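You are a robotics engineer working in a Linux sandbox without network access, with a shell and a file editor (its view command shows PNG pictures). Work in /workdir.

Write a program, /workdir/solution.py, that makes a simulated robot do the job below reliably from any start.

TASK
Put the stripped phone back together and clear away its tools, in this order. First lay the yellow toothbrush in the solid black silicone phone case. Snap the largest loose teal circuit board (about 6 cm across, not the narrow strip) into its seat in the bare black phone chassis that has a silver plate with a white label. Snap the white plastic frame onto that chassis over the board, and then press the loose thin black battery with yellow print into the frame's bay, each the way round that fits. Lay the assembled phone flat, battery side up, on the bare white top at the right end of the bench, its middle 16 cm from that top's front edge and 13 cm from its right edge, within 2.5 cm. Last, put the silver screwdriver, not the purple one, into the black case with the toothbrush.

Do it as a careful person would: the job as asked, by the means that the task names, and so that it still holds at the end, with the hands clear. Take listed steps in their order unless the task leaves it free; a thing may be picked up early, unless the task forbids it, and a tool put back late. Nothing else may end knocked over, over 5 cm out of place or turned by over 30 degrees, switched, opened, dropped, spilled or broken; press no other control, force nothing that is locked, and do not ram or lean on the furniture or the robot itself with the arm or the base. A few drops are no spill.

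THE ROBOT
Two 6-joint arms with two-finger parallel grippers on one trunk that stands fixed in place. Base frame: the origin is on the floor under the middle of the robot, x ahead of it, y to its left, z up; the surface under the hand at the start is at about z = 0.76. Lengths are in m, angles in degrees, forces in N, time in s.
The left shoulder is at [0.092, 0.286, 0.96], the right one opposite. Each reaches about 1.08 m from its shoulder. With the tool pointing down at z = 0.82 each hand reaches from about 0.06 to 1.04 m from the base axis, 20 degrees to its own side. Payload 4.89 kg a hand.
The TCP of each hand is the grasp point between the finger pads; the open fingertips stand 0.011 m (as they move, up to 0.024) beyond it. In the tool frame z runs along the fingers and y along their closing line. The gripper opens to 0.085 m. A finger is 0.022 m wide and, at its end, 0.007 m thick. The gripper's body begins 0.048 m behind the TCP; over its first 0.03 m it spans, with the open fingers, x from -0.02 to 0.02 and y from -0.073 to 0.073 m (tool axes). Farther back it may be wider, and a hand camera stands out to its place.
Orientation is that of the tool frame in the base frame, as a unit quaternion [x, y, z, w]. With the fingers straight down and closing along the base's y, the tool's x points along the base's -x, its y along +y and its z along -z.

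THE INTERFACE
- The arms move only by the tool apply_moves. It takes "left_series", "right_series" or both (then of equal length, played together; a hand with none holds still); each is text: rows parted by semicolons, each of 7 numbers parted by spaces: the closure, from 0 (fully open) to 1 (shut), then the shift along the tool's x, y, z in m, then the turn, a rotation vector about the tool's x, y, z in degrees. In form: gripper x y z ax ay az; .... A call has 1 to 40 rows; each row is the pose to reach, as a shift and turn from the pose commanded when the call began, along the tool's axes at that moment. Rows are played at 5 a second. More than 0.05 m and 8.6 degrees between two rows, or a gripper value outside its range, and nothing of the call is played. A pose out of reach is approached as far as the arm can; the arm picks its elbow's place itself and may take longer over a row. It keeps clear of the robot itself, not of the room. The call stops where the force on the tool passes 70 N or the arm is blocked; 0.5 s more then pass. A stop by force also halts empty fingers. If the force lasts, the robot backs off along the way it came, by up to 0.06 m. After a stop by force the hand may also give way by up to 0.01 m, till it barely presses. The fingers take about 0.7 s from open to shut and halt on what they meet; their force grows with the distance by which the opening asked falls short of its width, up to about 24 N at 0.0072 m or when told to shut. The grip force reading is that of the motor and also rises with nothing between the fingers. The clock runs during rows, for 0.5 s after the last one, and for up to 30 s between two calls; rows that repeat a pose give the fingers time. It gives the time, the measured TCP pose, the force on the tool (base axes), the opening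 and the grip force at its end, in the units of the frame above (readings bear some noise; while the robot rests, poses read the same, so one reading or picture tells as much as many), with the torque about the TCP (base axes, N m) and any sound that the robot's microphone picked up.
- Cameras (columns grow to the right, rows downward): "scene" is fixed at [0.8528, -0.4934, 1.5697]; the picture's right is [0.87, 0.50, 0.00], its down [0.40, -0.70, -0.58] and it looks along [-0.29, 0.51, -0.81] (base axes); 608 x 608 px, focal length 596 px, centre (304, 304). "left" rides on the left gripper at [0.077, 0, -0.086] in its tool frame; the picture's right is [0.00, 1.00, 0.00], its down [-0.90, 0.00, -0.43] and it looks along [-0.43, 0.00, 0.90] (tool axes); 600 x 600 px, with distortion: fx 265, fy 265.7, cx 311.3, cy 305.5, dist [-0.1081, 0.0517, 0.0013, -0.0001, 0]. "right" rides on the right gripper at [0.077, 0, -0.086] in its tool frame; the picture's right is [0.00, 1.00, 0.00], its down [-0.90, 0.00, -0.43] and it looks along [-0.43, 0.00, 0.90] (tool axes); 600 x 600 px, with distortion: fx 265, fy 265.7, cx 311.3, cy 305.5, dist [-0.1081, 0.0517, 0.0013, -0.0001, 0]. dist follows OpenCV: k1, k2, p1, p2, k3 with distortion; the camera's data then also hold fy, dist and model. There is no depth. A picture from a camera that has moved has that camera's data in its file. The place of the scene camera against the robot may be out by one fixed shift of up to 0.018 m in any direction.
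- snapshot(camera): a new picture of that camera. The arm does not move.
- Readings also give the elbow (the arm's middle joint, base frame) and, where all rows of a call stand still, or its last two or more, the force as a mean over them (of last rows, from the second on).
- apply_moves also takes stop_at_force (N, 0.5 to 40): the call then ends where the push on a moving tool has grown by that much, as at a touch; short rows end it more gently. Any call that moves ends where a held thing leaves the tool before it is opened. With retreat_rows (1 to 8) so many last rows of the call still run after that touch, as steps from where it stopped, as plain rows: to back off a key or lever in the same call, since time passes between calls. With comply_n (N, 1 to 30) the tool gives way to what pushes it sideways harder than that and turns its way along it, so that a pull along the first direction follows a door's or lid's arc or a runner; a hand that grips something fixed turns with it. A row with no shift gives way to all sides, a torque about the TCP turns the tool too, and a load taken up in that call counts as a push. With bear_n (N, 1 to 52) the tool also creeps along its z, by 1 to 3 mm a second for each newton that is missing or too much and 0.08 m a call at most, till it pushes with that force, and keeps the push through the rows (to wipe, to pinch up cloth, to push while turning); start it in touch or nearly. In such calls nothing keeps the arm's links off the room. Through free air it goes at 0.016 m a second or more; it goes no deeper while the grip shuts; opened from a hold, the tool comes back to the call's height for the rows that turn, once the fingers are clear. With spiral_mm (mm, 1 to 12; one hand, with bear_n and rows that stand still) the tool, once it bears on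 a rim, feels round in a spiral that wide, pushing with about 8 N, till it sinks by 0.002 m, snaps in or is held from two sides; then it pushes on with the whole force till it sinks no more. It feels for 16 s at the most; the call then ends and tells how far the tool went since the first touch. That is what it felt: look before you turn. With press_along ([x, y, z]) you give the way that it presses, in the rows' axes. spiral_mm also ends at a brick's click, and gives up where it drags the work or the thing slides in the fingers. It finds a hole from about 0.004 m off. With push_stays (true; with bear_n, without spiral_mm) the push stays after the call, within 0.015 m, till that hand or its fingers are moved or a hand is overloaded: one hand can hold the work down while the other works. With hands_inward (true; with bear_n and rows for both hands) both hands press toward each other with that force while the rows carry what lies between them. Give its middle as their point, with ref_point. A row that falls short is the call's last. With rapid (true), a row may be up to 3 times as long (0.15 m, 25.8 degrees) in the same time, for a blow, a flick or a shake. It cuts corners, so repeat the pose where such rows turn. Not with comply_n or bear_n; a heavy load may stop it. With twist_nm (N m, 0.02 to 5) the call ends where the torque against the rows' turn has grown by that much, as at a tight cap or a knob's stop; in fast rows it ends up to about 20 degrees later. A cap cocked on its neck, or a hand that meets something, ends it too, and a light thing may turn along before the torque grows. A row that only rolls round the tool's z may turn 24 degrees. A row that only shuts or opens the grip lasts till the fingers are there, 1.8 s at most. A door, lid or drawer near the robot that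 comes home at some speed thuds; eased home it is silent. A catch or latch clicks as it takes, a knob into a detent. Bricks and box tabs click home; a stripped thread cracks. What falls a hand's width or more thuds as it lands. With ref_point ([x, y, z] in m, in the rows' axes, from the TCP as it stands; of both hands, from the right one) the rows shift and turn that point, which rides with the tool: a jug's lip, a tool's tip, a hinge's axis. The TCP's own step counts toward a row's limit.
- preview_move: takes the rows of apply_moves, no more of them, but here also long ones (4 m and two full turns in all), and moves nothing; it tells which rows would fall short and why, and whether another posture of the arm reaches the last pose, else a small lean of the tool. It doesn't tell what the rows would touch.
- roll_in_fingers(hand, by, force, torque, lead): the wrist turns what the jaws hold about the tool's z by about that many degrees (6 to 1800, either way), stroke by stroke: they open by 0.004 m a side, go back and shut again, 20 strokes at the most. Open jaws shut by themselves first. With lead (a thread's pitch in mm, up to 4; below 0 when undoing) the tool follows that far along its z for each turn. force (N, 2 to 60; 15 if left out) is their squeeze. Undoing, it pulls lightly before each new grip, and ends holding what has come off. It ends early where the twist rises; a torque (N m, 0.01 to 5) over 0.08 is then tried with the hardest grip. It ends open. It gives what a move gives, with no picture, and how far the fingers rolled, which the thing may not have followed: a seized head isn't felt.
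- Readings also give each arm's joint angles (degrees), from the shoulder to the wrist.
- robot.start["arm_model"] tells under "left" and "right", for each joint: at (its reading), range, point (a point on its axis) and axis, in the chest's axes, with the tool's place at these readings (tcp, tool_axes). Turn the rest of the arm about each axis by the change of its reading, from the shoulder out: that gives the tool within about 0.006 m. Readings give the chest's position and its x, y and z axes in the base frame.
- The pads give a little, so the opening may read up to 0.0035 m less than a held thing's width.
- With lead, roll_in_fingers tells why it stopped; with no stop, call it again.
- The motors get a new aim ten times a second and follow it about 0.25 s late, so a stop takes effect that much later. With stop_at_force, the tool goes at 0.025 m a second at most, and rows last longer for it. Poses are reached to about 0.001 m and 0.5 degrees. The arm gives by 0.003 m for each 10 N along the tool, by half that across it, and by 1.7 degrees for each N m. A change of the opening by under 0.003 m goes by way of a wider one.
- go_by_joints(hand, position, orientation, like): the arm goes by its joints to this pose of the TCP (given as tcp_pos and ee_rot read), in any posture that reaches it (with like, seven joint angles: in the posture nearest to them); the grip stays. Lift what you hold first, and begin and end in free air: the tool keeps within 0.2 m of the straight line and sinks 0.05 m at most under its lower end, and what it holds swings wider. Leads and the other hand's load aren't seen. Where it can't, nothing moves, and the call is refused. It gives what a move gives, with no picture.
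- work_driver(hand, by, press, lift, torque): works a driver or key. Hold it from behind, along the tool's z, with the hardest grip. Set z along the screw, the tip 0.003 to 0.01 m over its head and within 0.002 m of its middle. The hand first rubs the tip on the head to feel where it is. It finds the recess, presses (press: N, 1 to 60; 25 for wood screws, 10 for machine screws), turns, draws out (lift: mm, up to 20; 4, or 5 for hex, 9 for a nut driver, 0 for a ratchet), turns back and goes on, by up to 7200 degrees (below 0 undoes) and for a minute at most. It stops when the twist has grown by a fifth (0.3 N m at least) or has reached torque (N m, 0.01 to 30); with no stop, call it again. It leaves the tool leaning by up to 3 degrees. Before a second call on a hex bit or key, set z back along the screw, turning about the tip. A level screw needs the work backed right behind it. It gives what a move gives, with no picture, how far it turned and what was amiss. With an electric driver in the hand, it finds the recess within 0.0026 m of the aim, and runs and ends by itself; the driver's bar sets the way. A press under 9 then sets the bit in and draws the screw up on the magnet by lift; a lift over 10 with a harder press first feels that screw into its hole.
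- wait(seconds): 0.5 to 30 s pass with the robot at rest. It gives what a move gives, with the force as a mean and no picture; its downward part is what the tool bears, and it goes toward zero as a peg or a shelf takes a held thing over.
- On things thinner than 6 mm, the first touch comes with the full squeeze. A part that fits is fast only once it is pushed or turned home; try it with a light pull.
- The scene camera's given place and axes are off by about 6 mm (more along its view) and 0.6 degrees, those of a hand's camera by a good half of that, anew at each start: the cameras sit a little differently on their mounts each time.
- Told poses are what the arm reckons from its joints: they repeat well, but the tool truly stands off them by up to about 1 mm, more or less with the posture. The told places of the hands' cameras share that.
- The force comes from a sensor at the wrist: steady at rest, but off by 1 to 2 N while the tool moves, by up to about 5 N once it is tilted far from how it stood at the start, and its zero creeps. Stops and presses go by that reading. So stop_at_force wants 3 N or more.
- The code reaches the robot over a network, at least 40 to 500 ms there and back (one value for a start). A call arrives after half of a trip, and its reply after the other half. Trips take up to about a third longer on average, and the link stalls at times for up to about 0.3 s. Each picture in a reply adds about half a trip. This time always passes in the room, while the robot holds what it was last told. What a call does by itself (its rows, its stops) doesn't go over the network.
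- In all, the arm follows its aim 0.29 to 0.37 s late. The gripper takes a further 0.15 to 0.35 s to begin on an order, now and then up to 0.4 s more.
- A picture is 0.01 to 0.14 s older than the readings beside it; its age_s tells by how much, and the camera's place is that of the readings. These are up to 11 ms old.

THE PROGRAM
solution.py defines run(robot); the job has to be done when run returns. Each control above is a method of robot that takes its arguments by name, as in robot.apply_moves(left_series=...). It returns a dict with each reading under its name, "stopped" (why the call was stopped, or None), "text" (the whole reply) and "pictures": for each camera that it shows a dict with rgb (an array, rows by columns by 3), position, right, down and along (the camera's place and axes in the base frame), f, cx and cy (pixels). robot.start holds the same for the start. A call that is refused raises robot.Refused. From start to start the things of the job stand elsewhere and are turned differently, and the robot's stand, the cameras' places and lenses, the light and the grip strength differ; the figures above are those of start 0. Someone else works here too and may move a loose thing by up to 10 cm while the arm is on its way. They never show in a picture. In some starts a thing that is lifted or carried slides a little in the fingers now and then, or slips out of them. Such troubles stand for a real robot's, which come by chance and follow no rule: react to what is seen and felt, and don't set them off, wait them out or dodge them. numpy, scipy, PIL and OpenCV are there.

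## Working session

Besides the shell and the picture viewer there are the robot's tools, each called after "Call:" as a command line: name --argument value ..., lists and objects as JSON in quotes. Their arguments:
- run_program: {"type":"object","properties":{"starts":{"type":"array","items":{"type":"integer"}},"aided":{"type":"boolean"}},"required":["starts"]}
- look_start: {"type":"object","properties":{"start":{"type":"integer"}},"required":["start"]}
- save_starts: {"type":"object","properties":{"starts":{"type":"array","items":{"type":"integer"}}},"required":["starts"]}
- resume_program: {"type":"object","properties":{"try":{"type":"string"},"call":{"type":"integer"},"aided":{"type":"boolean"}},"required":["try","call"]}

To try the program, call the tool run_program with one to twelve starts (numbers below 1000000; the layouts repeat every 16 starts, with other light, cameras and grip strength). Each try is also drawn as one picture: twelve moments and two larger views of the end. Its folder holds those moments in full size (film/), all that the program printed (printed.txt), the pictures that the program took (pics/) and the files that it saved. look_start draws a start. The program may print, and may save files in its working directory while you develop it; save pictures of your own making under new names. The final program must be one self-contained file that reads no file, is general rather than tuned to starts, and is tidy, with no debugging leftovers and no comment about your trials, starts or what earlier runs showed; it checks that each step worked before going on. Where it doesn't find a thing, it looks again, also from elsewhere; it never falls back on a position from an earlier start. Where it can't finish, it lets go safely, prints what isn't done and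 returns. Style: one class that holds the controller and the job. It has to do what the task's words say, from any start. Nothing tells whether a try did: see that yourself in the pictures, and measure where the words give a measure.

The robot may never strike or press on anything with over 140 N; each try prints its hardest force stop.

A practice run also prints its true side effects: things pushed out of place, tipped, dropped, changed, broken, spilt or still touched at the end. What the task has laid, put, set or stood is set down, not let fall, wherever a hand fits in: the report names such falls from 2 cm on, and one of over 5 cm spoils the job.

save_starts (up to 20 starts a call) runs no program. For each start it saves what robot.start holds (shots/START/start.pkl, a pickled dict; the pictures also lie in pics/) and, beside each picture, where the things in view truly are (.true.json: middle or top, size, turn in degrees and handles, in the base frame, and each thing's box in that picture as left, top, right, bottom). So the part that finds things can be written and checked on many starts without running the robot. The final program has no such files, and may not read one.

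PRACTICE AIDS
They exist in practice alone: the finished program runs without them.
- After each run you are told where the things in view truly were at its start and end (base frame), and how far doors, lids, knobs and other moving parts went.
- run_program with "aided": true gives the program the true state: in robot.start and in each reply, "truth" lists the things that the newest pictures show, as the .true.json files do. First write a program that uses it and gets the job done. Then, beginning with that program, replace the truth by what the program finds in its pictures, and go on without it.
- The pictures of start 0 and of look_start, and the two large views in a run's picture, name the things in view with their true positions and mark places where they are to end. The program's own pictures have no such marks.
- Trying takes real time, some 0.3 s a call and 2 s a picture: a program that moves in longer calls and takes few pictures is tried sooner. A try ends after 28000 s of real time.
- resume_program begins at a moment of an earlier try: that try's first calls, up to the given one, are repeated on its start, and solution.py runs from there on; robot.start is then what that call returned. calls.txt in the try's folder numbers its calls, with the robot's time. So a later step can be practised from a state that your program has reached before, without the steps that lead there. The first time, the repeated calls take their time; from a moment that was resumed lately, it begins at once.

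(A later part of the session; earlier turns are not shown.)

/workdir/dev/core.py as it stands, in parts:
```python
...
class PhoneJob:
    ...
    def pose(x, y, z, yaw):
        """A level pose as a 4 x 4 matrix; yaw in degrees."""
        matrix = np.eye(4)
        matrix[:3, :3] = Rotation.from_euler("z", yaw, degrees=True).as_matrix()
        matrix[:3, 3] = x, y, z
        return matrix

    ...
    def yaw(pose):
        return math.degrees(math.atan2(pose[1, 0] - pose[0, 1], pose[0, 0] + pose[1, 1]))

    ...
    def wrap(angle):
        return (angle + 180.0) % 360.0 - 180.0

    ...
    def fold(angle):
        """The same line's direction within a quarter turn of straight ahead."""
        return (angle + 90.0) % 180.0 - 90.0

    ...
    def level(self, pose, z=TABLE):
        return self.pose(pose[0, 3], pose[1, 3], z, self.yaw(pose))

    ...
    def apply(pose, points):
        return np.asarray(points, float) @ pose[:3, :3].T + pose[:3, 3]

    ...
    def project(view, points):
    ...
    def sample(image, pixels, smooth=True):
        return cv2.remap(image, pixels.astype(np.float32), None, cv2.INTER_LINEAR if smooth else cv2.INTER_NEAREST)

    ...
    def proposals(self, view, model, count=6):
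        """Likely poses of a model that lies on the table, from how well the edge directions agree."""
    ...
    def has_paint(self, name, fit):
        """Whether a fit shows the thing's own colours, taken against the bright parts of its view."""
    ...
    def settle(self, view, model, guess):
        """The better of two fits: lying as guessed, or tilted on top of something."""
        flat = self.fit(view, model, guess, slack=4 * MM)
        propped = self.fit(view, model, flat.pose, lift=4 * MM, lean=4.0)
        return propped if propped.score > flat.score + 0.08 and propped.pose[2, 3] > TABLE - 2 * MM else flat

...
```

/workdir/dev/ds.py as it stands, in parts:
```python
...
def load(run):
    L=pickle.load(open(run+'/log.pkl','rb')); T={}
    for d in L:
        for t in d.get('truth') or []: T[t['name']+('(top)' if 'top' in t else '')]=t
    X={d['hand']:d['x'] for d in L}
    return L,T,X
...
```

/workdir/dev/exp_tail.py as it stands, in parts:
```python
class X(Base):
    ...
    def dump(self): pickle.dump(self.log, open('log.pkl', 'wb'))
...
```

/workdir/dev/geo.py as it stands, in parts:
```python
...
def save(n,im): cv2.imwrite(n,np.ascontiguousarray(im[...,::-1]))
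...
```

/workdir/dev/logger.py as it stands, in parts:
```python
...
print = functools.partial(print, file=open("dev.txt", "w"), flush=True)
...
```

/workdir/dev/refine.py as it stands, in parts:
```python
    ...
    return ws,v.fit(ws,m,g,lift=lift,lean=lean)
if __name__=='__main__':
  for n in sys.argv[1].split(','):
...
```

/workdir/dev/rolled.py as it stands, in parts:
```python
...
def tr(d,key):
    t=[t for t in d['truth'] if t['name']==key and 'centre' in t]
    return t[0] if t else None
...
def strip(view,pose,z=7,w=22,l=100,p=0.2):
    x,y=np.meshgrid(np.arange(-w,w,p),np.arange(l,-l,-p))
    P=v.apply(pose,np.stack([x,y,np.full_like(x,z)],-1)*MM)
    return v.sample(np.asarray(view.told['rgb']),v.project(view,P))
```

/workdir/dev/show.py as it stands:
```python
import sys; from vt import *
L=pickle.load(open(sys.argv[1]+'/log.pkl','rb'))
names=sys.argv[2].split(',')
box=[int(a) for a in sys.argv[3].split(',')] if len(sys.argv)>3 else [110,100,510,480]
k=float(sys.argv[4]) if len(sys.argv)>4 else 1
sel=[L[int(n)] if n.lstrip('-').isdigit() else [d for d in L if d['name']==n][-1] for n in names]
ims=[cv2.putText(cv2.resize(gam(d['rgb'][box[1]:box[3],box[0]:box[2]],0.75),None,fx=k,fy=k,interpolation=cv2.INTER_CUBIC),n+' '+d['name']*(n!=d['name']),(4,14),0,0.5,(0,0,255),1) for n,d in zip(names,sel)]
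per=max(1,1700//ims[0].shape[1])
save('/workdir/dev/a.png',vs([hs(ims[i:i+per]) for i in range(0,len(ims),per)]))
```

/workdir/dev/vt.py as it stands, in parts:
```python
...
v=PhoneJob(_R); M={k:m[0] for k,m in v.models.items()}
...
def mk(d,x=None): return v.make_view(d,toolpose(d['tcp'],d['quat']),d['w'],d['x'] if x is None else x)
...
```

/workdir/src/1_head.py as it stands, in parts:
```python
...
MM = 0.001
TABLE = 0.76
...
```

```bash
cd /workdir && n=$(grep -n "Done: lay the phone" runs/020_start8/dev.txt | cut -d: -f1); grep -n "screwdriver" runs/020_start8/dev.txt | cut -c1-200 | head -20; sed -n "$n,\$p" runs/020_start8/dev.txt | cut -c1-200 | head -70
```

```text
28: sight screwdriver  800.09  -43.45 -0.00 yaw  -58.15 tilt 0.0 seen 1.00 score 0.48 |  833.01  -22.69 -0.00 yaw  123.16 tilt 0.0 seen 1.00 score 0.37
31: sight screwdriver  801.52  -42.17 -0.01 yaw  -59.26 tilt 0.0 seen 1.00 score 0.62
32:LOCATED screwdriver  801.52  -42.17 -0.01 yaw  -59.26 tilt 0.0 seen 1.00 score 0.62
33:TRY screwdriver sides
42:TRUE silver screwdriver [0.797, -0.044, 0.765] -63.0 -> [0.797, -0.045, 0.809] -64.0 tilt 88 HELD
43: HOLD screwdriver [ -5.1   0.2 -25.1] yaw -90.0 tilt 0.0 moved [0. 0. 0.]
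44:PICK screwdriver True
47:TRUE silver screwdriver [0.797, -0.045, 0.809] -64.0 -> [0.752, -0.13, 0.809] -67.0 tilt 89 HELD
48: HOLD screwdriver [ -5.1   0.2 -25.1] yaw -90.0 tilt 0.0 moved [0. 0. 0.]
54:DROP shifted screwdriver [ 0.757 -0.127]
64:TRUE silver screwdriver [0.752, -0.13, 0.809] -67.0 -> [0.764, -0.128, 0.769] 110.0 tilt 82 
80:TRUE silver screwdriver [0.764, -0.128, 0.769] 110.0 -> [0.777, -0.13, 0.769] 104.0 tilt 82 
229:DROP late {'frame', 'chassis', 'case', 'screwdriver'}
616: sight screwdriver  800.09  -43.45 -0.00 yaw  -58.15 tilt 0.0 seen 1.00 score 0.48 |  833.01  -22.69 -0.00 yaw  123.16 tilt 0.0 seen 1.00 score 0.37
619: sight screwdriver  930.38 -132.26  0.00 yaw  130.93 tilt 0.0 seen 0.72 score 0.44
622: sight screwdriver 
625: sight screwdriver  769.29 -201.20  0.00 yaw  -89.35 tilt 0.0 seen 1.00 score 0.56 |  801.65 -201.16  0.00 yaw   89.64 tilt 0.0 seen 1.00 score 0.50
628: sight screwdriver  829.85  -69.72 -0.00 yaw  109.14 tilt 0.0 seen 0.75 score 0.44 |  779.65 -200.63  0.00 yaw   90.15 tilt 0.0 seen 1.00 score 0.39
631: sight screwdriver 
634: sight screwdriver  754.23 -208.47 -0.01 yaw  -90.09 tilt 0.0 seen 0.89 score 0.48 |  778.91 -133.55  0.01 yaw  -75.39 tilt 0.0 seen 1.00 score 0.41
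Done: lay the phone on the white top
   c333 735 r 900.6 -88.4 tip 73.8 yaw 43.2 gap -0.5 -0.3 0.5 -0.1 w 82.7 Fz -0.3 g 0.0
  P86 c334 inspect
 sight case  891.22 -107.66 -0.65 yaw  133.18 tilt 1.6 seen 1.00 score 0.87
LOCATED case  891.22 -107.66 -0.65 yaw  133.18 tilt 1.6 seen 1.00 score 0.87
 sight screwdriver  800.09  -43.45 -0.00 yaw  -58.15 tilt 0.0 seen 1.00 score 0.48 |  833.01  -22.69 -0.00 yaw  123.16 tilt 0.0 seen 1.00 score 0.37
   c335 739 r 838.1 -19.7 tip 49.4 yaw 31.8 gap -0.2 0.0 1.1 -0.1 w 82.7 Fz -1.3 g 0.1
  P87 c336 inspect
 sight screwdriver  930.38 -132.26  0.00 yaw  130.93 tilt 0.0 seen 0.72 score 0.44
   c337 744 r 915.8 -119.9 tip 48.4 yaw 41.0 gap -0.2 -0.2 0.1 0.3 w 82.7 Fz -0.7 g 0.1
  P88 c338 inspect
 sight screwdriver 
   c339 750 r 800.0 -43.7 tip 138.8 yaw -0.0 gap -0.1 -0.2 0.5 -0.1 w 82.7 Fz -0.4 g 0.0
  P89 c340 leads
 sight screwdriver  769.29 -201.20  0.00 yaw  -89.35 tilt 0.0 seen 1.00 score 0.56 |  801.65 -201.16  0.00 yaw   89.64 tilt 0.0 seen 1.00 score 0.50
   c341 755 r 814.4 -200.8 tip 47.8 yaw 0.6 gap 0.1 -0.1 -0.5 -0.2 w 82.7 Fz -0.4 g 0.0
  P90 c342 inspect
 sight screwdriver  829.85  -69.72 -0.00 yaw  109.14 tilt 0.0 seen 0.75 score 0.44 |  779.65 -200.63  0.00 yaw   90.15 tilt 0.0 seen 1.00 score 0.39
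   c343 761 r 872.0 -55.0 tip 48.8 yaw 19.2 gap -0.4 -0.0 0.5 0.2 w 82.7 Fz -0.7 g 0.0
  P91 c344 inspect
 sight screwdriver 
   c345 766 r 847.0 -201.1 tip 48.0 yaw -0.4 gap 0.4 0.3 -0.3 0.0 w 82.7 Fz -0.5 g 0.0
  P92 c346 inspect
 sight screwdriver  754.23 -208.47 -0.01 yaw  -90.09 tilt 0.0 seen 0.89 score 0.48 |  778.91 -133.55  0.01 yaw  -75.39 tilt 0.0 seen 1.00 score 0.41
   c347 771 r 798.6 -208.4 tip 47.8 yaw -0.2 gap -0.6 0.1 -0.5 -0.3 w 82.7 Fz -0.8 g 0.1
  P93 c348 inspect
 sight screwdriver  778.13 -201.62 -0.00 yaw  -87.40 tilt 0.0 seen 1.00 score 0.44 |  789.45 -104.54 -0.00 yaw  -93.76 tilt 0.0 seen 0.89 score 0.35
   c349 775 r 823.1 -199.3 tip 48.8 yaw 2.6 gap 0.0 0.3 0.5 0.1 w 82.7 Fz -0.9 g 0.0
  P94 c350 inspect
 sight screwdriver  829.51  -68.93 -0.73 yaw  110.00 tilt 1.3 seen 0.80 score 0.43 |  777.48 -200.43  0.00 yaw   90.32 tilt 0.0 seen 1.00 score 0.36 |  790.53 -117.81  0.00 yaw  -69.20 tilt 0.0 seen 1
   c351 780 r 864.4 -1.2 tip 48.1 yaw 33.2 gap -0.3 0.0 -0.2 0.1 w 82.7 Fz -0.4 g 0.1
  P95 c352 inspect
 sight screwdriver 
   c353 786 r 716.5 118.7 tip 138.9 yaw 25.0 gap -0.0 0.5 0.6 0.1 w 82.7 Fz -0.4 g 0.0
  P96 c354 survey
   c355 789 r 861.4 -28.3 tip 138.6 yaw 25.0 gap 0.0 -0.0 0.3 0.1 w 82.7 Fz -1.4 g 0.1
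  P97 c356 survey
 sight screwdriver  827.75  -67.93 -0.36 yaw  109.69 tilt 0.2 seen 1.00 score 0.42
   c357 795 r 870.1 -53.3 tip 48.4 yaw 19.7 gap -0.0 -0.5 0.1 -0.1 w 82.7 Fz -0.3 g 0.0
  P98 c358 inspect
 sight screwdriver 
   c359 800 r 828.0 -67.5 tip 138.7 yaw -0.0 gap 0.2 0.4 0.4 0.0 w 82.7 Fz -0.9 g 0.1
  P99 c360 leads
 sight screwdriver  762.67 -201.19  0.00 yaw  -89.07 tilt 0.0 seen 1.00 score 0.62
   c361 805 r 807.8 -200.2 tip 48.6 yaw 1.0 gap 0.1 0.3 0.3 0.1 w 82.7 Fz 0.0 g 0.1
  P100 c362 inspect
 sight screwdriver  772.80 -207.95 -0.00 yaw  -91.64 tilt 0.0 seen 1.00 score 0.40
LOCATED screwdriver  772.80 -207.95 -0.00 yaw  -91.64 tilt 0.0 seen 1.00 score 0.40
DROP stale screwdriver
TRY screwdriver sides
   c363 810 r 805.9 -39.0 tip 40.0 yaw 30.7 gap 0.1 0.6 -0.3 0.0 w 82.7 Fz 0.1 g 0.1
   c364 812 r 806.0 -39.3 tip 27.8 yaw 30.7 gap 0.2 0.2 -0.1 0.0 w 20.4 Fz -0.4 g 0.0
   c365 814 r 805.9 -39.9 tip 6.8 yaw 30.7 gap 0.1 -0.3 -0.2 0.0 w 20.4 Fz -0.4 g 0.1 6.0
   c366 818 r 806.0 -39.7 tip 0.7 yaw 30.7 gap 0.2 -0.0 5.7 0.0 w 20.4 Fz 0.3 g 0.1 3.0 TOUCH
   c367 820 r 805.8 -39.7 tip 1.7 yaw 30.7 gap -0.2 0.0 0.0 0.0 w 20.4 Fz -0.8 g 0.0
   c368 822 r 805.8 -39.7 tip 1.8 yaw 30.7 gap -0.2 0.0 0.0 0.0 w 0.0 Fz -1.0 g 32.9
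   c369 824 r 805.8 -39.7 tip 1.7 yaw 30.7 gap -0.1 0.0 0.0 0.0 w 20.0 Fz -0.7 g 0.1
   c370 826 r 805.8 -39.8 tip 29.7 yaw 30.7 gap -0.1 -0.1 0.0 0.0 w 20.0 Fz -1.1 g 0.1
PICK screwdriver False
   c371 828 r 900.9 -87.9 tip 61.1 yaw 43.2 gap -0.1 0.0 0.1 -0.0 w 20.0 Fz -0.5 g 0.1
   c372 830 r 900.9 -87.8 tip 74.4 yaw 43.2 gap -0.1 0.1 -0.0 -0.0 w 85.3 Fz -0.4 g 0.1
  P101 c373 inspect
 sight case  891.45 -107.54 -0.65 yaw  133.14 tilt 1.6 seen 1.00 score 0.87
LOCATED case  891.45 -107.54 -0.65 yaw  133.14 tilt 1.6 seen 1.00 score 0.87
   c374 833 r 840.3 -18.9 tip 48.9 yaw 30.8 gap 0.1 0.3 -0.5 0.1 w 85.3 Fz -1.4 g 0.1
  P102 c375 inspect
 sight screwdriver  926.48 -135.94  0.00 yaw  130.77 tilt 0.0 seen 0.77 score 0.41
   c376 838 r 916.3 -121.7 tip 49.6 yaw 40.7 gap -0.4 0.1 0.2 -0.3 w 85.3 Fz 0.2 g 0.0
  P103 c377 inspect
 sight screwdriver 
```

```bash
cd /workdir && python3 dev/show.py runs/020_start8 87,89,90,92,94,97
```

```text
(no output)
```

View /workdir/dev/a.png

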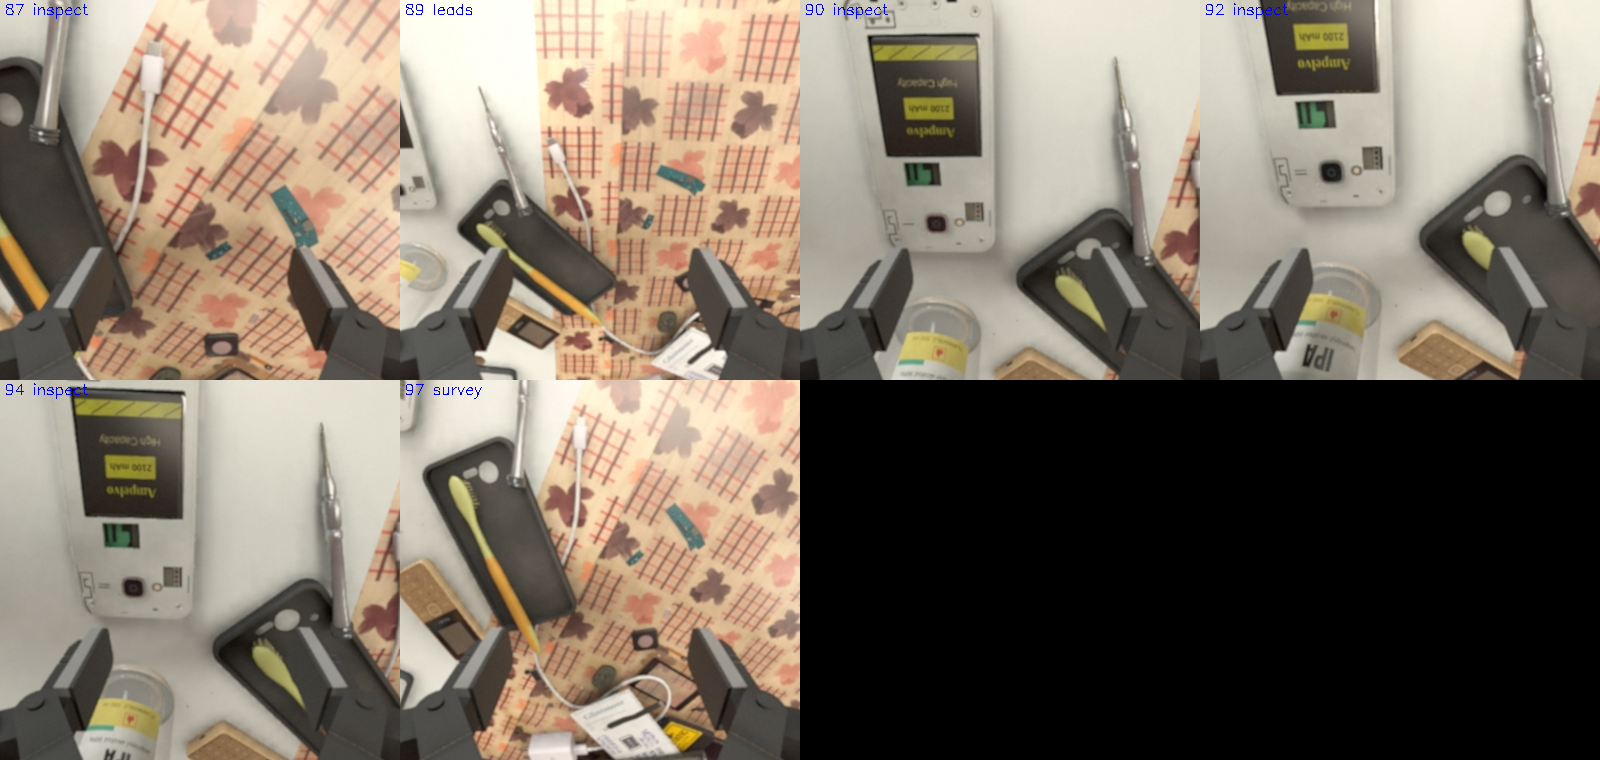

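```bash
cd /workdir && cat dev/vt.py dev/rolled.py dev/t9.py dev/t10.py dev/ds.py; ls runs | wc -l; ls runs | tr '\n' ' '
```

```text
import sys,time,json; sys.path.insert(0,'/workdir/dev')
from geo import save,hs,vs,gam,grid,pickle
from core import *
class _R: start={h+k:val for h in ('left','right') for k,val in (('_ee_rot',[0,1,0,0]),('_tcp_pos',[.5,0,1]))}
v=PhoneJob(_R); M={k:m[0] for k,m in v.models.items()}
def toolpose(p,q):
    T=np.eye(4); T[:3,:3]=Rotation.from_quat(q).as_matrix(); T[:3,3]=p; return T
def mk(d,x=None): return v.make_view(d,toolpose(d['tcp'],d['quat']),d['w'],d['x'] if x is None else x)
def draw(view,fits,k=3,pad=15,mask=True):
    im=gam(view.told['rgb'],0.75); 
    if mask: im=np.where(view.free[...,None]>0,im,(im*0.6+np.array([0,0,90])).astype(np.uint8))
    im=cv2.resize(im,None,fx=k,fy=k,interpolation=cv2.INTER_CUBIC); A=[]
    for f in fits:
        e=v.edges_near(view,f.model,f.pose,2); A.append(e.pixels)
        for p,h,vi in zip(e.pixels,e.found&e.aligned&(np.abs(e.offset)<1.2),e.visible):
            cv2.circle(im,(int(round(p[0]*k+(k-1)/2)),int(round(p[1]*k+(k-1)/2))),1,(0,255,0) if h else ((255,0,0) if vi else (0,0,255)),-1)
    if not A or pad is None: return im
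    A=np.vstack(A); lo=(np.clip(A.min(0)-pad,0,590)*k).astype(int); hi=(np.clip(A.max(0)+pad,10,600)*k).astype(int)
    return im[lo[1]:hi[1],lo[0]:hi[0]]
def desc(f): return '%7.2f %7.2f %5.2f yaw %7.2f tilt %.1f seen %.2f score %.2f'%(*(f.pose[:2,3]*1000),(f.pose[2,3]-TABLE)*1000,v.yaw(f.pose),v.tilt(f.pose),f.seen,f.score)
import sys; sys.path.insert(0,'/workdir/dev')
from vt import *
def tr(d,key):
    t=[t for t in d['truth'] if t['name']==key and 'centre' in t]
    return t[0] if t else None
def cases(key,runs):
    out=[]
    for r in runs:
        L=pickle.load(open(f'/workdir/runs/{r}/log.pkl','rb'))
        for i,d in enumerate(L):
            t=tr(d,key)
            if t and not d['load'] and d['name'] in('inspect','leads'): out.append((r,i,d,t))
    return out
def strip(view,pose,z=7,w=22,l=100,p=0.2):
    x,y=np.meshgrid(np.arange(-w,w,p),np.arange(l,-l,-p))
    P=v.apply(pose,np.stack([x,y,np.full_like(x,z)],-1)*MM)
    return v.sample(np.asarray(view.told['rgb']),v.project(view,P))
from rolled import *
v.in_work_area=lambda p:True
def paints(f):
    out=[]
    for start,end,weights,least,most in PAINT['toothbrush']:
        white = np.percentile(f.view.rgb[f.view.free > 0][::7].mean(1), 90) + 12.0
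        pixels = v.project(f.view, v.apply(f.pose, np.linspace((0, start, 8), (0, end, 8), 25) * MM))[None]
        out.append(np.median(np.log((v.sample(f.view.rgb, pixels)[0] + 12.0) / white) @ weights))
    return np.round(out,2)
L=pickle.load(open('/workdir/runs/019_start7/log.pkl','rb')); tiles=[]
for i in (6,9,10,11,12,19,22,33):
    d=L[i]; t=tr(d,'toothbrush'); view=mk(d)
    if not t: print(i,'not in view'); continue
    pose=v.pose(*t['centre'][:2],TABLE,t['yaw']-90)
    f=v.settle(view,M['toothbrush'],pose)
    P=v.proposals(view,M['toothbrush'])
    print(i,d['hand'],desc(f),paints(f),v.has_paint('toothbrush',f),'proposal ranks',[k for k,p in enumerate(P) if v.apart(p,pose)<0.012 and abs(v.wrap(v.yaw(p)-v.yaw(pose)))<10])
    im=draw(view,[f],k=1,pad=None,mask=False)[0:500,90:510]
    tiles.append(cv2.putText(np.ascontiguousarray(im),f'{i}',(4,14),0,0.5,(0,0,255),1))
save('/workdir/dev/a.png',vs([hs(tiles[i:i+4]) for i in range(0,len(tiles),4)]))
from rolled import *
import glob,core
name,key,off={'b':('toothbrush','toothbrush',-90),'s':('screwdriver','silver screwdriver',90)}[sys.argv[1]]
tol=float(sys.argv[2]) if len(sys.argv)>2 else THINGS[name].tolerance
v.models[name]=[v.edge_model(l,tol) for l in THINGS[name].looks]
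seen=set()
for f in sorted(glob.glob('/workdir/runs/01[4-9]_start*/log.pkl'),reverse=True):
    s=f.split('start')[1].split('/')[0]
    if s in seen: continue
    seen.add(s); L=pickle.load(open(f,'rb'))
    S=[d for d in L if d['name']=='survey' and d['hand']=='right'][:2]
    t=[tr(d,key) for d in S if tr(d,key)]
    c=[tr(d,'black silicone case') for d in S if tr(d,'black silicone case')][0]['centre']
    v.corner=v.pose(c[0]-0.241,c[1]-0.285,TABLE,0)
    if not t: print(s,'unseen'); continue
    t=t[0]; views=[mk(d) for d in S]; out=[]
    for allm in (0,1):
        keep=v.models[name]; F=[]
        if allm:
            for m in keep:
                v.models[name]=[m]; F+=v.sightings(name,views)
            v.models[name]=keep
            F.sort(key=lambda fit: -fit.score * min(fit.seen + 0.3, 1.0) * len(fit.model.xy) ** 0.6)
            G=[]
            for g in F:
                if all(v.apart(g.pose,o.pose)>0.03 for o in G): G.append(g)
            F=G
        else: F=v.sightings(name,views)
        out.append(' '.join(('*' if np.linalg.norm(g.pose[:2,3]-t['centre'][:2])<0.02 else '~' if np.linalg.norm(g.pose[:2,3]-t['centre'][:2])<0.07 else '')+'%.2f'%g.score for g in F[:6]))
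    print(s,' || '.join(out),flush=True)
from vt import *
import glob
KEY=dict(chassis='phone chassis',board='main circuit board',frame='white phone frame',battery='phone battery',case='black silicone case',toothbrush='toothbrush',screwdriver='silver screwdriver')
def load(run):
    L=pickle.load(open(run+'/log.pkl','rb')); T={}
    for d in L:
        for t in d.get('truth') or []: T[t['name']+('(top)' if 'top' in t else '')]=t
    X={d['hand']:d['x'] for d in L}
    return L,T,X
def truth(T,name):
    if name=='corner':
        g=T['white side top(top)']['top']; return v.pose(g[0]-.144,g[1]-.136,TABLE,0)
    t=T[KEY[name]]; c=list(t['centre']); y=t['yaw']
    if name=='toothbrush': y-=90
    if name=='screwdriver': c[0]+=.0046; c[1]+=.003; y=-59
    return v.pose(c[0],c[1],TABLE,y)
RUNS=sorted(glob.glob('/workdir/runs/008_*'))
def orth(w,pose,size,res,z):
    W,H=int(size[0]/res),int(size[1]/res)
    u,t=np.meshgrid((np.arange(W)-(W-1)/2)*res,-(np.arange(H)-(H-1)/2)*res)
    P=v.apply(pose,np.stack([u,t,np.full(u.shape,z)],-1)); return cv2.remap(np.asarray(w.told['rgb']),v.project(w,P).astype(np.float32),None,cv2.INTER_CUBIC)
72
002_start0 003_start0 004_start0 005_start0 006_start0 007_start0 008_start1 008_start10 008_start12 008_start13 008_start15 008_start3 008_start5 008_start9 009_start0 009_start1 010_start0 010_start1 010_start2 010_start4 011_start0 011_start2 011_start3 011_start6 012_start10 012_start11 012_start12 012_start5 012_start6 012_start7 012_start8 012_start9 013_start5 014_start1 014_start10 014_start12 014_start13 014_start14 014_start5 015_start0 015_start1 015_start3 015_start5 015_start6 015_start8 016_start0 016_start2 016_start4 016_start7 016_start9 017_start0 017_start11 017_start15 017_start3 017_start4 017_start9 018_start16 018_start19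 018_start22 018_start25 019_start0 019_start11 019_start15 019_start2 019_start3 019_start4 019_start7 019_start9 020_start1 020_start10 020_start2 020_start8 
```

```bash
cd /workdir && cat > dev/s1.py <<'EOF'
from rolled import *
import glob,sys
v.in_work_area=lambda p:True
part=int(sys.argv[1])
runs=[f.split('/')[-2] for f in sorted(glob.glob('/workdir/runs/0*/log.pkl')) if f.split('/')[-2][:3] in('016','017','019','020')][part::2]
out=[]
def tpose(t):
    # the truth's axis: yaw along the tool, toward its handle
    return t
for r in runs:
    L=pickle.load(open(f'/workdir/runs/{r}/log.pkl','rb')); last=None; n=0
    for i,d in enumerate(L):
        if d['load'] or d['name'] not in('inspect','leads'): continue
        t=tr(d,'silver screwdriver')
        if not t: continue
        if np.linalg.norm(np.array(t['centre'][:2])-d['tcp'][:2])>0.13: continue
        key=tuple(np.round(np.r_[d['tcp']*100,np.array(t['centre'])*300]))
        if key==last: continue
        last=key; n+=1
        if n>(14 if r=='020_start8' else 6): break
        view=mk(d); F=[]
        for k,m in enumerate(v.models['screwdriver']):
            G=v.proposals(view,m)
            for y in (90,-90): G.append(v.pose(*(np.array(t['centre'][:2])),TABLE,t['yaw']+y+4))
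            for j,g in enumerate(G):
                f=v.settle(view,m,g)
                if f.score>0.25 and f.seen>0.35: F.append((k,j,f.pose,f.score,f.seen,v.has_paint('screwdriver',f)))
        dd={k:x for k,x in d.items() if k not in('truth','known')}
        out.append((r,i,dd,t,F))
    print(r,len(out),flush=True)
pickle.dump(out,open(f'/workdir/dev/sd{part}.pkl','wb'))
EOF
cd dev && (OMP_NUM_THREADS=1 timeout 560 python3 s1.py 0 > s1_0.txt 2>&1 & OMP_NUM_THREADS=1 timeout 560 python3 s1.py 1 > s1_1.txt 2>&1; wait); tail -n 20 s1_0.txt s1_1.txt
```

```text
==> s1_0.txt <==
016_start0 1
016_start4 2
016_start9 3
017_start11 7
017_start3 13
017_start9 19
019_start11 25
019_start2 31
019_start4 37
019_start9 43
020_start10 46
020_start8 60

==> s1_1.txt <==
016_start2 1
016_start7 2
017_start0 8
017_start15 14
017_start4 20
019_start0 26
019_start15 32
019_start3 38
019_start7 39
020_start1 45
020_start2 51
```

```bash
cd /workdir/dev && cat > s2.py <<'EOF'
from rolled import *
D=pickle.load(open('/workdir/dev/sd0.pkl','rb'))+pickle.load(open('/workdir/dev/sd1.pkl','rb'))
def truefit(t,p):
    c=np.array(t['centre'][:2]); 
    l=v.apply(np.linalg.inv(v.level(p)),np.r_[c,TABLE])*1000
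    return abs(l[0])<8 and abs(l[1])<9 and abs(v.wrap(v.yaw(p)-t['yaw']-OFF))<10
OFF=4
if __name__=='__main__':
  for r,i,d,t,F in D:
    c=np.array(t['centre'][:2])
    near=[f for f in F if np.linalg.norm(f[2][:2,3]-c)<0.012 and abs(v.fold(v.yaw(f[2])-t['yaw']))<12]
    far=[f for f in F if f[5] and not(np.linalg.norm(f[2][:2,3]-c)<0.04 and abs(v.fold(v.yaw(f[2])-t['yaw']))<15)]
    b=max(near,key=lambda f:f[3]) if near else None
    print(r[4:],i,d['name'][0],'z%.0f t%d'%((t['centre'][2]-.76)*1000,t['tilt']),'none' if b is None else '%.2f s%.1f k%d %s%s dy%d'%(b[3],b[4],b[0],'' if b[5] else 'NOPAINT','' if any(f[1]<6 for f in near) else ' NOPROP',v.wrap(v.yaw(b[2])-t['yaw'])),'| %.2f'%max([f[3] for f in far]+[0]),end='   ;  ' )
    if D.index(next(x for x in D if x[0]==r and x[1]==i))%2: print()
EOF
python3 s2.py
```

```text
start0 14 i z5 t89 0.55 s0.8 k4 NOPAINT dy1 | 0.00   ;  start4 14 i z5 t89 0.50 s0.8 k0  dy1 | 0.00   ;  
start9 14 i z5 t89 0.64 s0.7 k0  dy0 | 0.69   ;  start11 8 i z5 t89 0.52 s1.0 k0  dy4 | 0.45   ;  
start11 13 i z5 t89 0.53 s1.0 k3  dy3 | 0.48   ;  start11 14 i z5 t89 0.71 s1.0 k0  dy3 | 0.40   ;  
start11 15 l z5 t89 0.72 s1.0 k0  dy3 | 0.26   ;  start3 8 i z5 t89 0.51 s1.0 k0  dy5 | 0.46   ;  
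start3 14 i z5 t89 0.47 s1.0 k0  dy4 | 0.51   ;  start3 24 i z5 t89 0.61 s0.8 k0 NOPAINT dy0 | 0.65   ;  
start3 64 i z5 t89 0.51 s1.0 k0  dy4 | 0.34   ;  start3 65 i z5 t89 0.59 s1.0 k0  dy3 | 0.00   ;  
start3 68 i z5 t88 0.35 s1.0 k0  dy176 | 0.31   ;  start9 8 i z5 t89 0.53 s1.0 k0  dy4 | 0.42   ;  
start9 13 i z5 t89 0.48 s1.0 k0  dy3 | 0.57   ;  start9 14 i z5 t89 0.76 s1.0 k0  dy3 | 0.56   ;  
start9 15 l z5 t89 0.74 s1.0 k0  dy3 | 0.36   ;  start9 18 i z5 t89 0.67 s1.0 k0  dy3 | 0.34   ;  
start9 19 l z5 t89 0.74 s1.0 k0  dy3 | 0.49   ;  start11 8 i z5 t89 0.51 s1.0 k3  dy3 | 0.43   ;  
start11 20 i z5 t89 0.55 s1.0 k2 NOPAINT dy8 | 0.42   ;  start11 21 i z5 t89 0.51 s1.0 k0  dy3 | 0.00   ;  
start11 27 i z5 t89 0.60 s1.0 k3  dy-178 | 0.00   ;  start11 28 i z5 t89 0.52 s1.0 k0 NOPAINT dy-178 | 0.00   ;  
start11 29 i z5 t89 0.64 s1.0 k3  dy-178 | 0.00   ;  start2 8 i z5 t89 0.54 s1.0 k0  dy5 | 0.38   ;  
start2 20 i z5 t89 0.52 s1.0 k0  dy4 | 0.00   ;  start2 21 i z5 t89 0.36 s1.0 k0  dy4 | 0.00   ;  
start2 22 i z5 t89 0.51 s1.0 k0  dy4 | 0.00   ;  start2 23 i z5 t89 0.63 s1.0 k0  dy3 | 0.00   ;  
start2 26 i z8 t88 0.52 s1.0 k2  dy0 | 0.25   ;  start4 8 i z5 t89 0.54 s1.0 k0  dy5 | 0.43   ;  
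start4 20 i z5 t89 0.67 s1.0 k0  dy4 | 0.42   ;  start4 21 i z5 t89 0.51 s1.0 k0  dy4 | 0.00   ;  
start4 22 i z5 t89 0.55 s1.0 k0  dy3 | 0.00   ;  start4 25 i z9 t88 0.54 s1.0 k4  dy-2 | 0.29   ;  
start4 26 i z9 t88 0.60 s1.0 k2  dy0 | 0.42   ;  start9 8 i z5 t89 0.56 s1.0 k0  dy4 | 0.44   ;  
start9 21 i z5 t89 0.64 s1.0 k0  dy4 | 0.00   ;  start9 22 i z5 t89 0.53 s1.0 k0  dy4 | 0.34   ;  
start9 23 i z5 t89 0.54 s1.0 k0  dy3 | 0.00   ;  start9 26 i z9 t88 0.42 s1.0 k0 NOPAINT dy169 | 0.00   ;  
start9 27 i z9 t88 0.46 s1.0 k3 NOPAINT dy-10 | 0.00   ;  start10 8 i z5 t89 0.58 s1.0 k0  dy4 | 0.40   ;  
start10 19 i z5 t89 0.51 s1.0 k0  dy3 | 0.32   ;  start10 69 i z5 t89 0.51 s1.0 k0  dy3 | 0.34   ;  
start8 8 i z5 t89 0.52 s1.0 k0  dy4 | 0.42   ;  start8 9 i z5 t89 0.62 s1.0 k0  dy3 | 0.00   ;  
start8 85 i z9 t82 0.48 s1.0 k1  dy-176 | 0.44   ;  start8 87 i z9 t82 none | 0.44   ;  
start8 89 l z9 t82 none | 0.58   ;  start8 90 i z9 t82 none | 0.44   ;  
start8 91 i z9 t82 none | 0.28   ;  start8 92 i z9 t82 0.41 s1.0 k1  dy-177 | 0.48   ;  
start8 93 i z9 t82 none | 0.44   ;  start8 94 i z9 t82 none | 0.43   ;  
start8 98 i z9 t82 none | 0.33   ;  start8 99 l z9 t82 none | 0.62   ;  
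start8 100 i z9 t82 none | 0.40   ;  start8 102 i z9 t82 none | 0.41   ;  
start2 14 i z5 t89 0.57 s0.8 k4  dy0 | 0.64   ;  start7 14 i z5 t89 0.54 s0.8 k4 NOPAINT dy2 | 0.65   ;  
start0 8 i z5 t89 0.54 s1.0 k0  dy4 | 0.41   ;  start0 13 i z5 t89 0.60 s1.0 k0  dy4 | 0.40   ;  
start0 14 i z5 t89 0.63 s1.0 k0  dy4 | 0.38   ;  start0 15 l z5 t89 0.68 s1.0 k0  dy3 | 0.00   ;  
start0 18 i z5 t89 0.63 s1.0 k0  dy3 | 0.36   ;  start0 19 l z5 t89 0.71 s1.0 k0  dy3 | 0.59   ;  
start15 8 i z5 t89 0.51 s1.0 k0  dy4 | 0.43   ;  start15 13 i z5 t89 0.55 s1.0 k3  dy2 | 0.47   ;  
start15 14 i z5 t89 0.63 s1.0 k0  dy2 | 0.41   ;  start15 15 l z5 t89 0.70 s1.0 k0  dy2 | 0.44   ;  
start15 16 i z5 t89 0.60 s1.0 k0  dy3 | 0.41   ;  start15 20 i z5 t89 0.58 s1.0 k1  dy-2 | 0.27   ;  
start4 8 i z5 t89 0.52 s1.0 k0  dy4 | 0.37   ;  start4 14 i z5 t89 0.69 s1.0 k0  dy4 | 0.34   ;  
start4 18 i z5 t89 0.54 s1.0 k1  dy3 | 0.38   ;  start4 19 i z5 t89 0.64 s1.0 k0  dy4 | 0.49   ;  
start4 23 i z5 t89 0.57 s1.0 k3  dy4 | 0.42   ;  start4 25 i z5 t89 0.58 s0.9 k3  dy4 | 0.38   ;  
start0 8 i z5 t89 0.53 s1.0 k0  dy5 | 0.41   ;  start0 18 i z5 t89 0.49 s1.0 k0  dy3 | 0.42   ;  
start0 19 i z5 t89 0.53 s1.0 k0  dy3 | 0.34   ;  start0 25 i z5 t89 none | 0.27   ;  
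start0 26 i z5 t89 none | 0.00   ;  start0 27 i z5 t89 none | 0.38   ;  
start15 8 i z5 t89 0.50 s1.0 k0  dy4 | 0.43   ;  start15 21 i z5 t89 0.46 s1.0 k0  dy3 | 0.55   ;  
start15 22 i z5 t89 0.50 s1.0 k0  dy3 | 0.00   ;  start15 23 i z5 t89 0.52 s1.0 k0  dy3 | 0.00   ;  
start15 24 i z5 t89 0.51 s1.0 k3  dy3 | 0.45   ;  start15 25 i z5 t89 0.52 s1.0 k0  dy4 | 0.38   ;  
start3 8 i z5 t89 0.58 s1.0 k1  dy3 | 0.43   ;  start3 18 i z5 t89 0.50 s1.0 k0  dy4 | 0.45   ;  
start3 19 i z5 t89 0.40 s1.0 k0  dy4 | 0.28   ;  start3 20 i z5 t89 0.43 s1.0 k0  dy3 | 0.00   ;  
start3 26 i z5 t89 0.53 s1.0 k0  dy176 | 0.36   ;  start3 27 i z5 t89 0.57 s1.0 k3  dy175 | 0.29   ;  
start7 8 i z5 t89 0.48 s1.0 k0  dy4 | 0.45   ;  start1 8 i z5 t89 0.56 s1.0 k3  dy3 | 0.45   ;  
start1 9 i z5 t89 0.46 s1.0 k0  dy4 | 0.28   ;  start1 10 i z5 t89 0.38 s1.0 k0  dy4 | 0.33   ;  
start1 11 i z5 t89 0.46 s1.0 k0  dy-3 | 0.32   ;  start1 12 i z5 t89 0.50 s1.0 k0  dy-3 | 0.27   ;  
start1 13 i z5 t89 0.57 s1.0 k3  dy-176 | 0.42   ;  start2 8 i z5 t89 0.54 s1.0 k0  dy4 | 0.45   ;  
start2 9 i z5 t89 0.54 s1.0 k0  dy3 | 0.00   ;  start2 56 i z5 t89 0.53 s1.0 k0  dy2 | 0.43   ;  
start2 87 l z5 t89 0.34 s1.0 k0  dy3 | 0.60   ;  start2 89 i z5 t89 0.43 s1.0 k0  dy3 | 0.00   ;  
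start2 92 i z9 t88 none | 0.34   ;  
```

```bash
cd /workdir/dev && cat > s3.py <<'EOF'
from s2 import *
tiles=[];tiles2=[]
def lab(im,s): return cv2.putText(np.ascontiguousarray(im),s,(2,12),0,0.4,(0,0,255),1)
pick=[('017_start11',14),('017_start3',65),('017_start9',14),('019_start11',27),('019_start2',26),('019_start4',25),('019_start4',26),('020_start8',9),('020_start8',92),('017_start15',20),('019_start3',26),('020_start1',13),('020_start1',10),('020_start2',89)]
for r,i,d,t,F in D:
    c=np.array(t['centre'][:2])
    near=[f for f in F if np.linalg.norm(f[2][:2,3]-c)<0.012 and abs(v.fold(v.yaw(f[2])-t['yaw']))<12]
    far=[f for f in F if f[5] and not(np.linalg.norm(f[2][:2,3]-c)<0.04 and abs(v.fold(v.yaw(f[2])-t['yaw']))<15)]
    view=mk(d)
    if (r,i) in pick:
        b=max(near,key=lambda f:f[3]); tiles.append(lab(strip(view,b[2],4.8,11,72,0.2),'%.2f'%b[3]))
    if far:
        b=max(far,key=lambda f:f[3])
        if b[3]>0.475: tiles2.append(lab(strip(view,b[2],4.8,11,72,0.2),'%.2f'%b[3]))
save('/workdir/dev/a.png',hs(tiles)); save('/workdir/dev/b.png',hs([cv2.resize(t,None,fx=.7,fy=.7) for t in tiles2]))
EOF
python3 s3.py
```

```text
(no output)
```

View /workdir/dev/a.png

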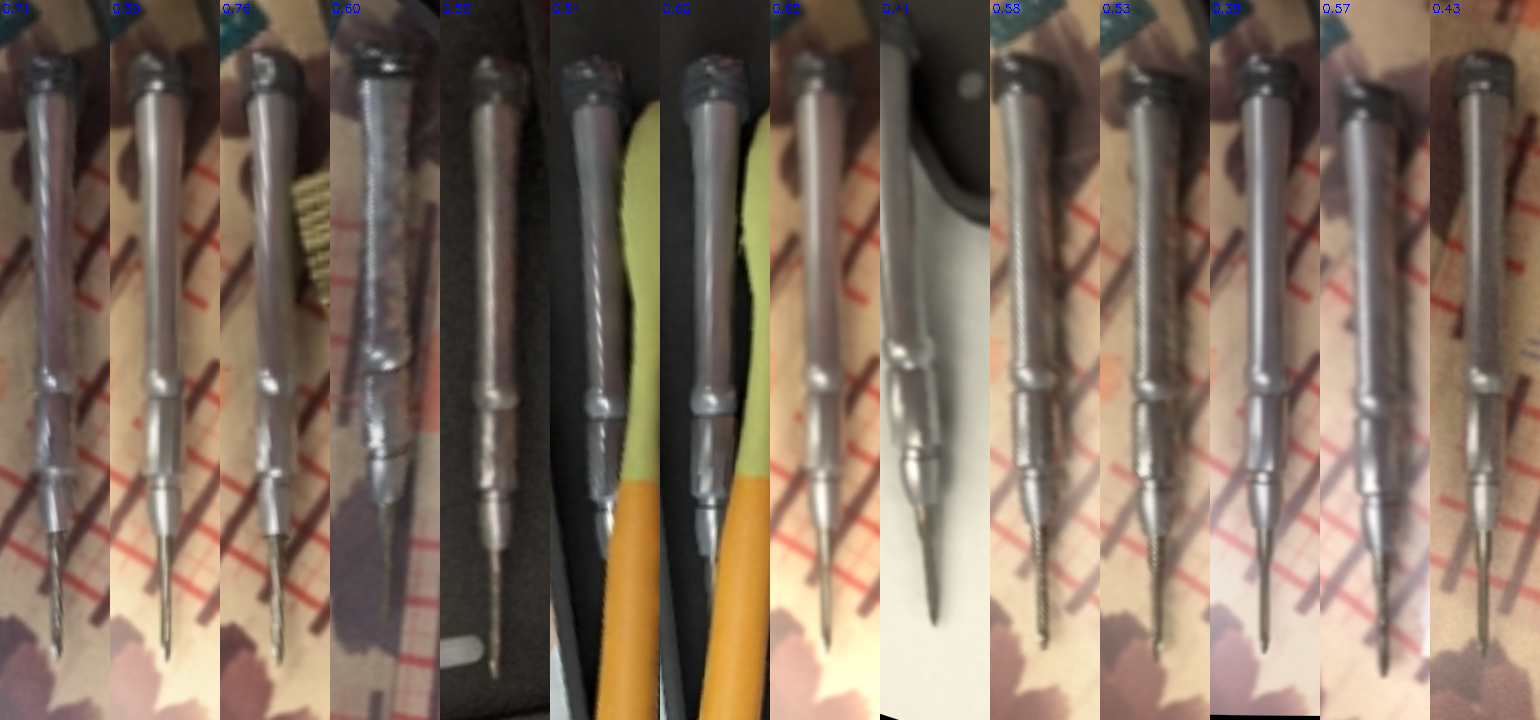

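View /workdir/dev/b.png

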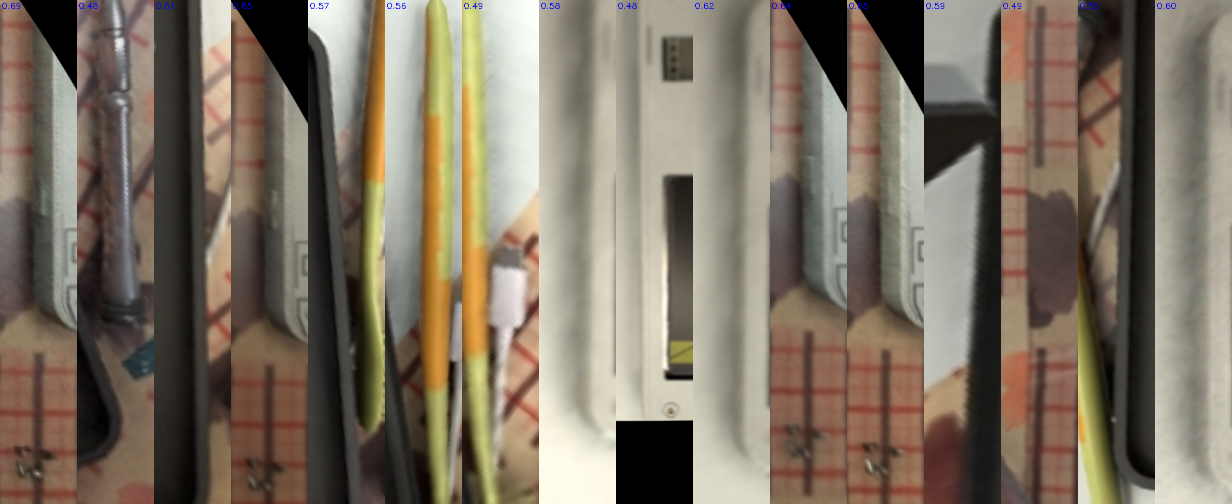

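```bash
cd /workdir/dev && cat > s4.py <<'EOF'
from s2 import *
def prof(view,pose,x,z=7):
    ys=np.arange(-70,71)
    P=v.apply(pose,np.c_[np.full(len(ys),x),ys,np.full(len(ys),z)]*MM)
    return np.log(v.sample(view.rgb,v.project(view,P)[None])[0]+12)
def feats(view,pose):
    c=np.mean([prof(view,pose,x,5.5) for x in(-2,-1,0,1,2)],0).mean(1); sm=np.convolve(c,np.ones(5)/5,'same')
    Y=lambda a,b:slice(a+70,b+71)
    h=np.median(c[Y(20,45)])
    cap=sm[Y(50,66)].min()-h
    cone=sm[Y(-40,-20)].max()-h
    even=np.percentile(np.abs(c[Y(3,46)]-np.median(c[Y(3,46)])),90)
    return cap,cone,even
T=[];Fa=[]
for r,i,d,t,F in D:
    c=np.array(t['centre'][:2]); view=mk(d)
    near=[f for f in F if np.linalg.norm(f[2][:2,3]-c)<0.012 and abs(v.fold(v.yaw(f[2])-t['yaw']))<12 and f[4]>0.85]
    far=[f for f in F if f[5] and f[3]>0.33 and not(np.linalg.norm(f[2][:2,3]-c)<0.07 and abs(v.fold(v.yaw(f[2])-t['yaw']))<15)]
    if near:
        b=max(near,key=lambda f:f[3]); T.append((*feats(view,b[2]),b[3])); 
        x=T[-1]
        if x[0]>-0.25 or x[1]<0.1 or x[2]>0.25: print(r,i,np.round(x,2))
    for f in far: Fa.append((*feats(view,f[2]),f[3]))
T=np.array(T);Fa=np.array(Fa)
print(len(T),len(Fa))
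for q in (0,5,25,50,75,95,100): print(q,np.percentile(T,q,axis=0).round(2),np.percentile(Fa,q,axis=0).round(2))
for a,b,c in((-0.15,0,.3),(-0.2,0.05,.3),(-0.2,0.05,.2),(-0.25,0.1,.25)):
    ok=lambda A:((A[:,0]<a)&(A[:,1]>b)&(A[:,2]<c))
    print(a,b,c,ok(T).mean().round(2),ok(Fa).mean().round(3),np.sort(Fa[ok(Fa),3])[-5:].round(2))
EOF
python3 s4.py
```

```text
016_start0 14 [-2.69 -0.2   0.25  0.47]
019_start11 20 [-0.1   0.    0.13  0.55]
019_start9 26 [-0.26  0.33  0.33  0.42]
019_start9 27 [ 0.02 -1.01  0.59  0.46]
020_start8 85 [-1.54  0.41  0.49  0.48]
020_start8 92 [-1.46  0.42  1.29  0.41]
017_start15 13 [-0.07  0.47  0.16  0.55]
019_start0 18 [-0.4   0.63  0.42  0.49]
019_start0 19 [-0.37  0.59  0.37  0.53]
019_start15 21 [-0.66  0.6   0.51  0.46]
019_start15 22 [-0.49  0.73  0.41  0.5 ]
019_start15 23 [-0.55  0.74  0.42  0.52]
019_start15 24 [-0.56  0.69  0.47  0.51]
019_start15 25 [-0.58  0.51  0.47  0.52]
96 210
0 [-2.69 -1.01  0.03  0.34] [-2.82 -1.23  0.03  0.33]
5 [-1.04  0.16  0.04  0.39] [-1.84 -0.96  0.05  0.33]
25 [-0.66  0.28  0.06  0.5 ] [-0.22 -0.46  0.15  0.36]
50 [-0.59  0.35  0.1   0.53] [ 0.13 -0.29  0.35  0.4 ]
75 [-0.53  0.41  0.14  0.58] [0.22 0.1  0.45 0.44]
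95 [-0.32  0.61  0.47  0.71] [0.41 0.33 0.65 0.61]
100 [0.02 0.74 1.29 0.76] [0.82 1.03 1.47 0.69]
-0.15 0 0.3 0.85 0.21 [0.64 0.64 0.65 0.65 0.69]
-0.2 0.05 0.3 0.85 0.138 [0.64 0.64 0.64 0.65 0.69]
-0.2 0.05 0.2 0.83 0.114 [0.64 0.64 0.64 0.65 0.69]
-0.25 0.1 0.25 0.85 0.086 [0.64 0.64 0.64 0.65 0.69]
```

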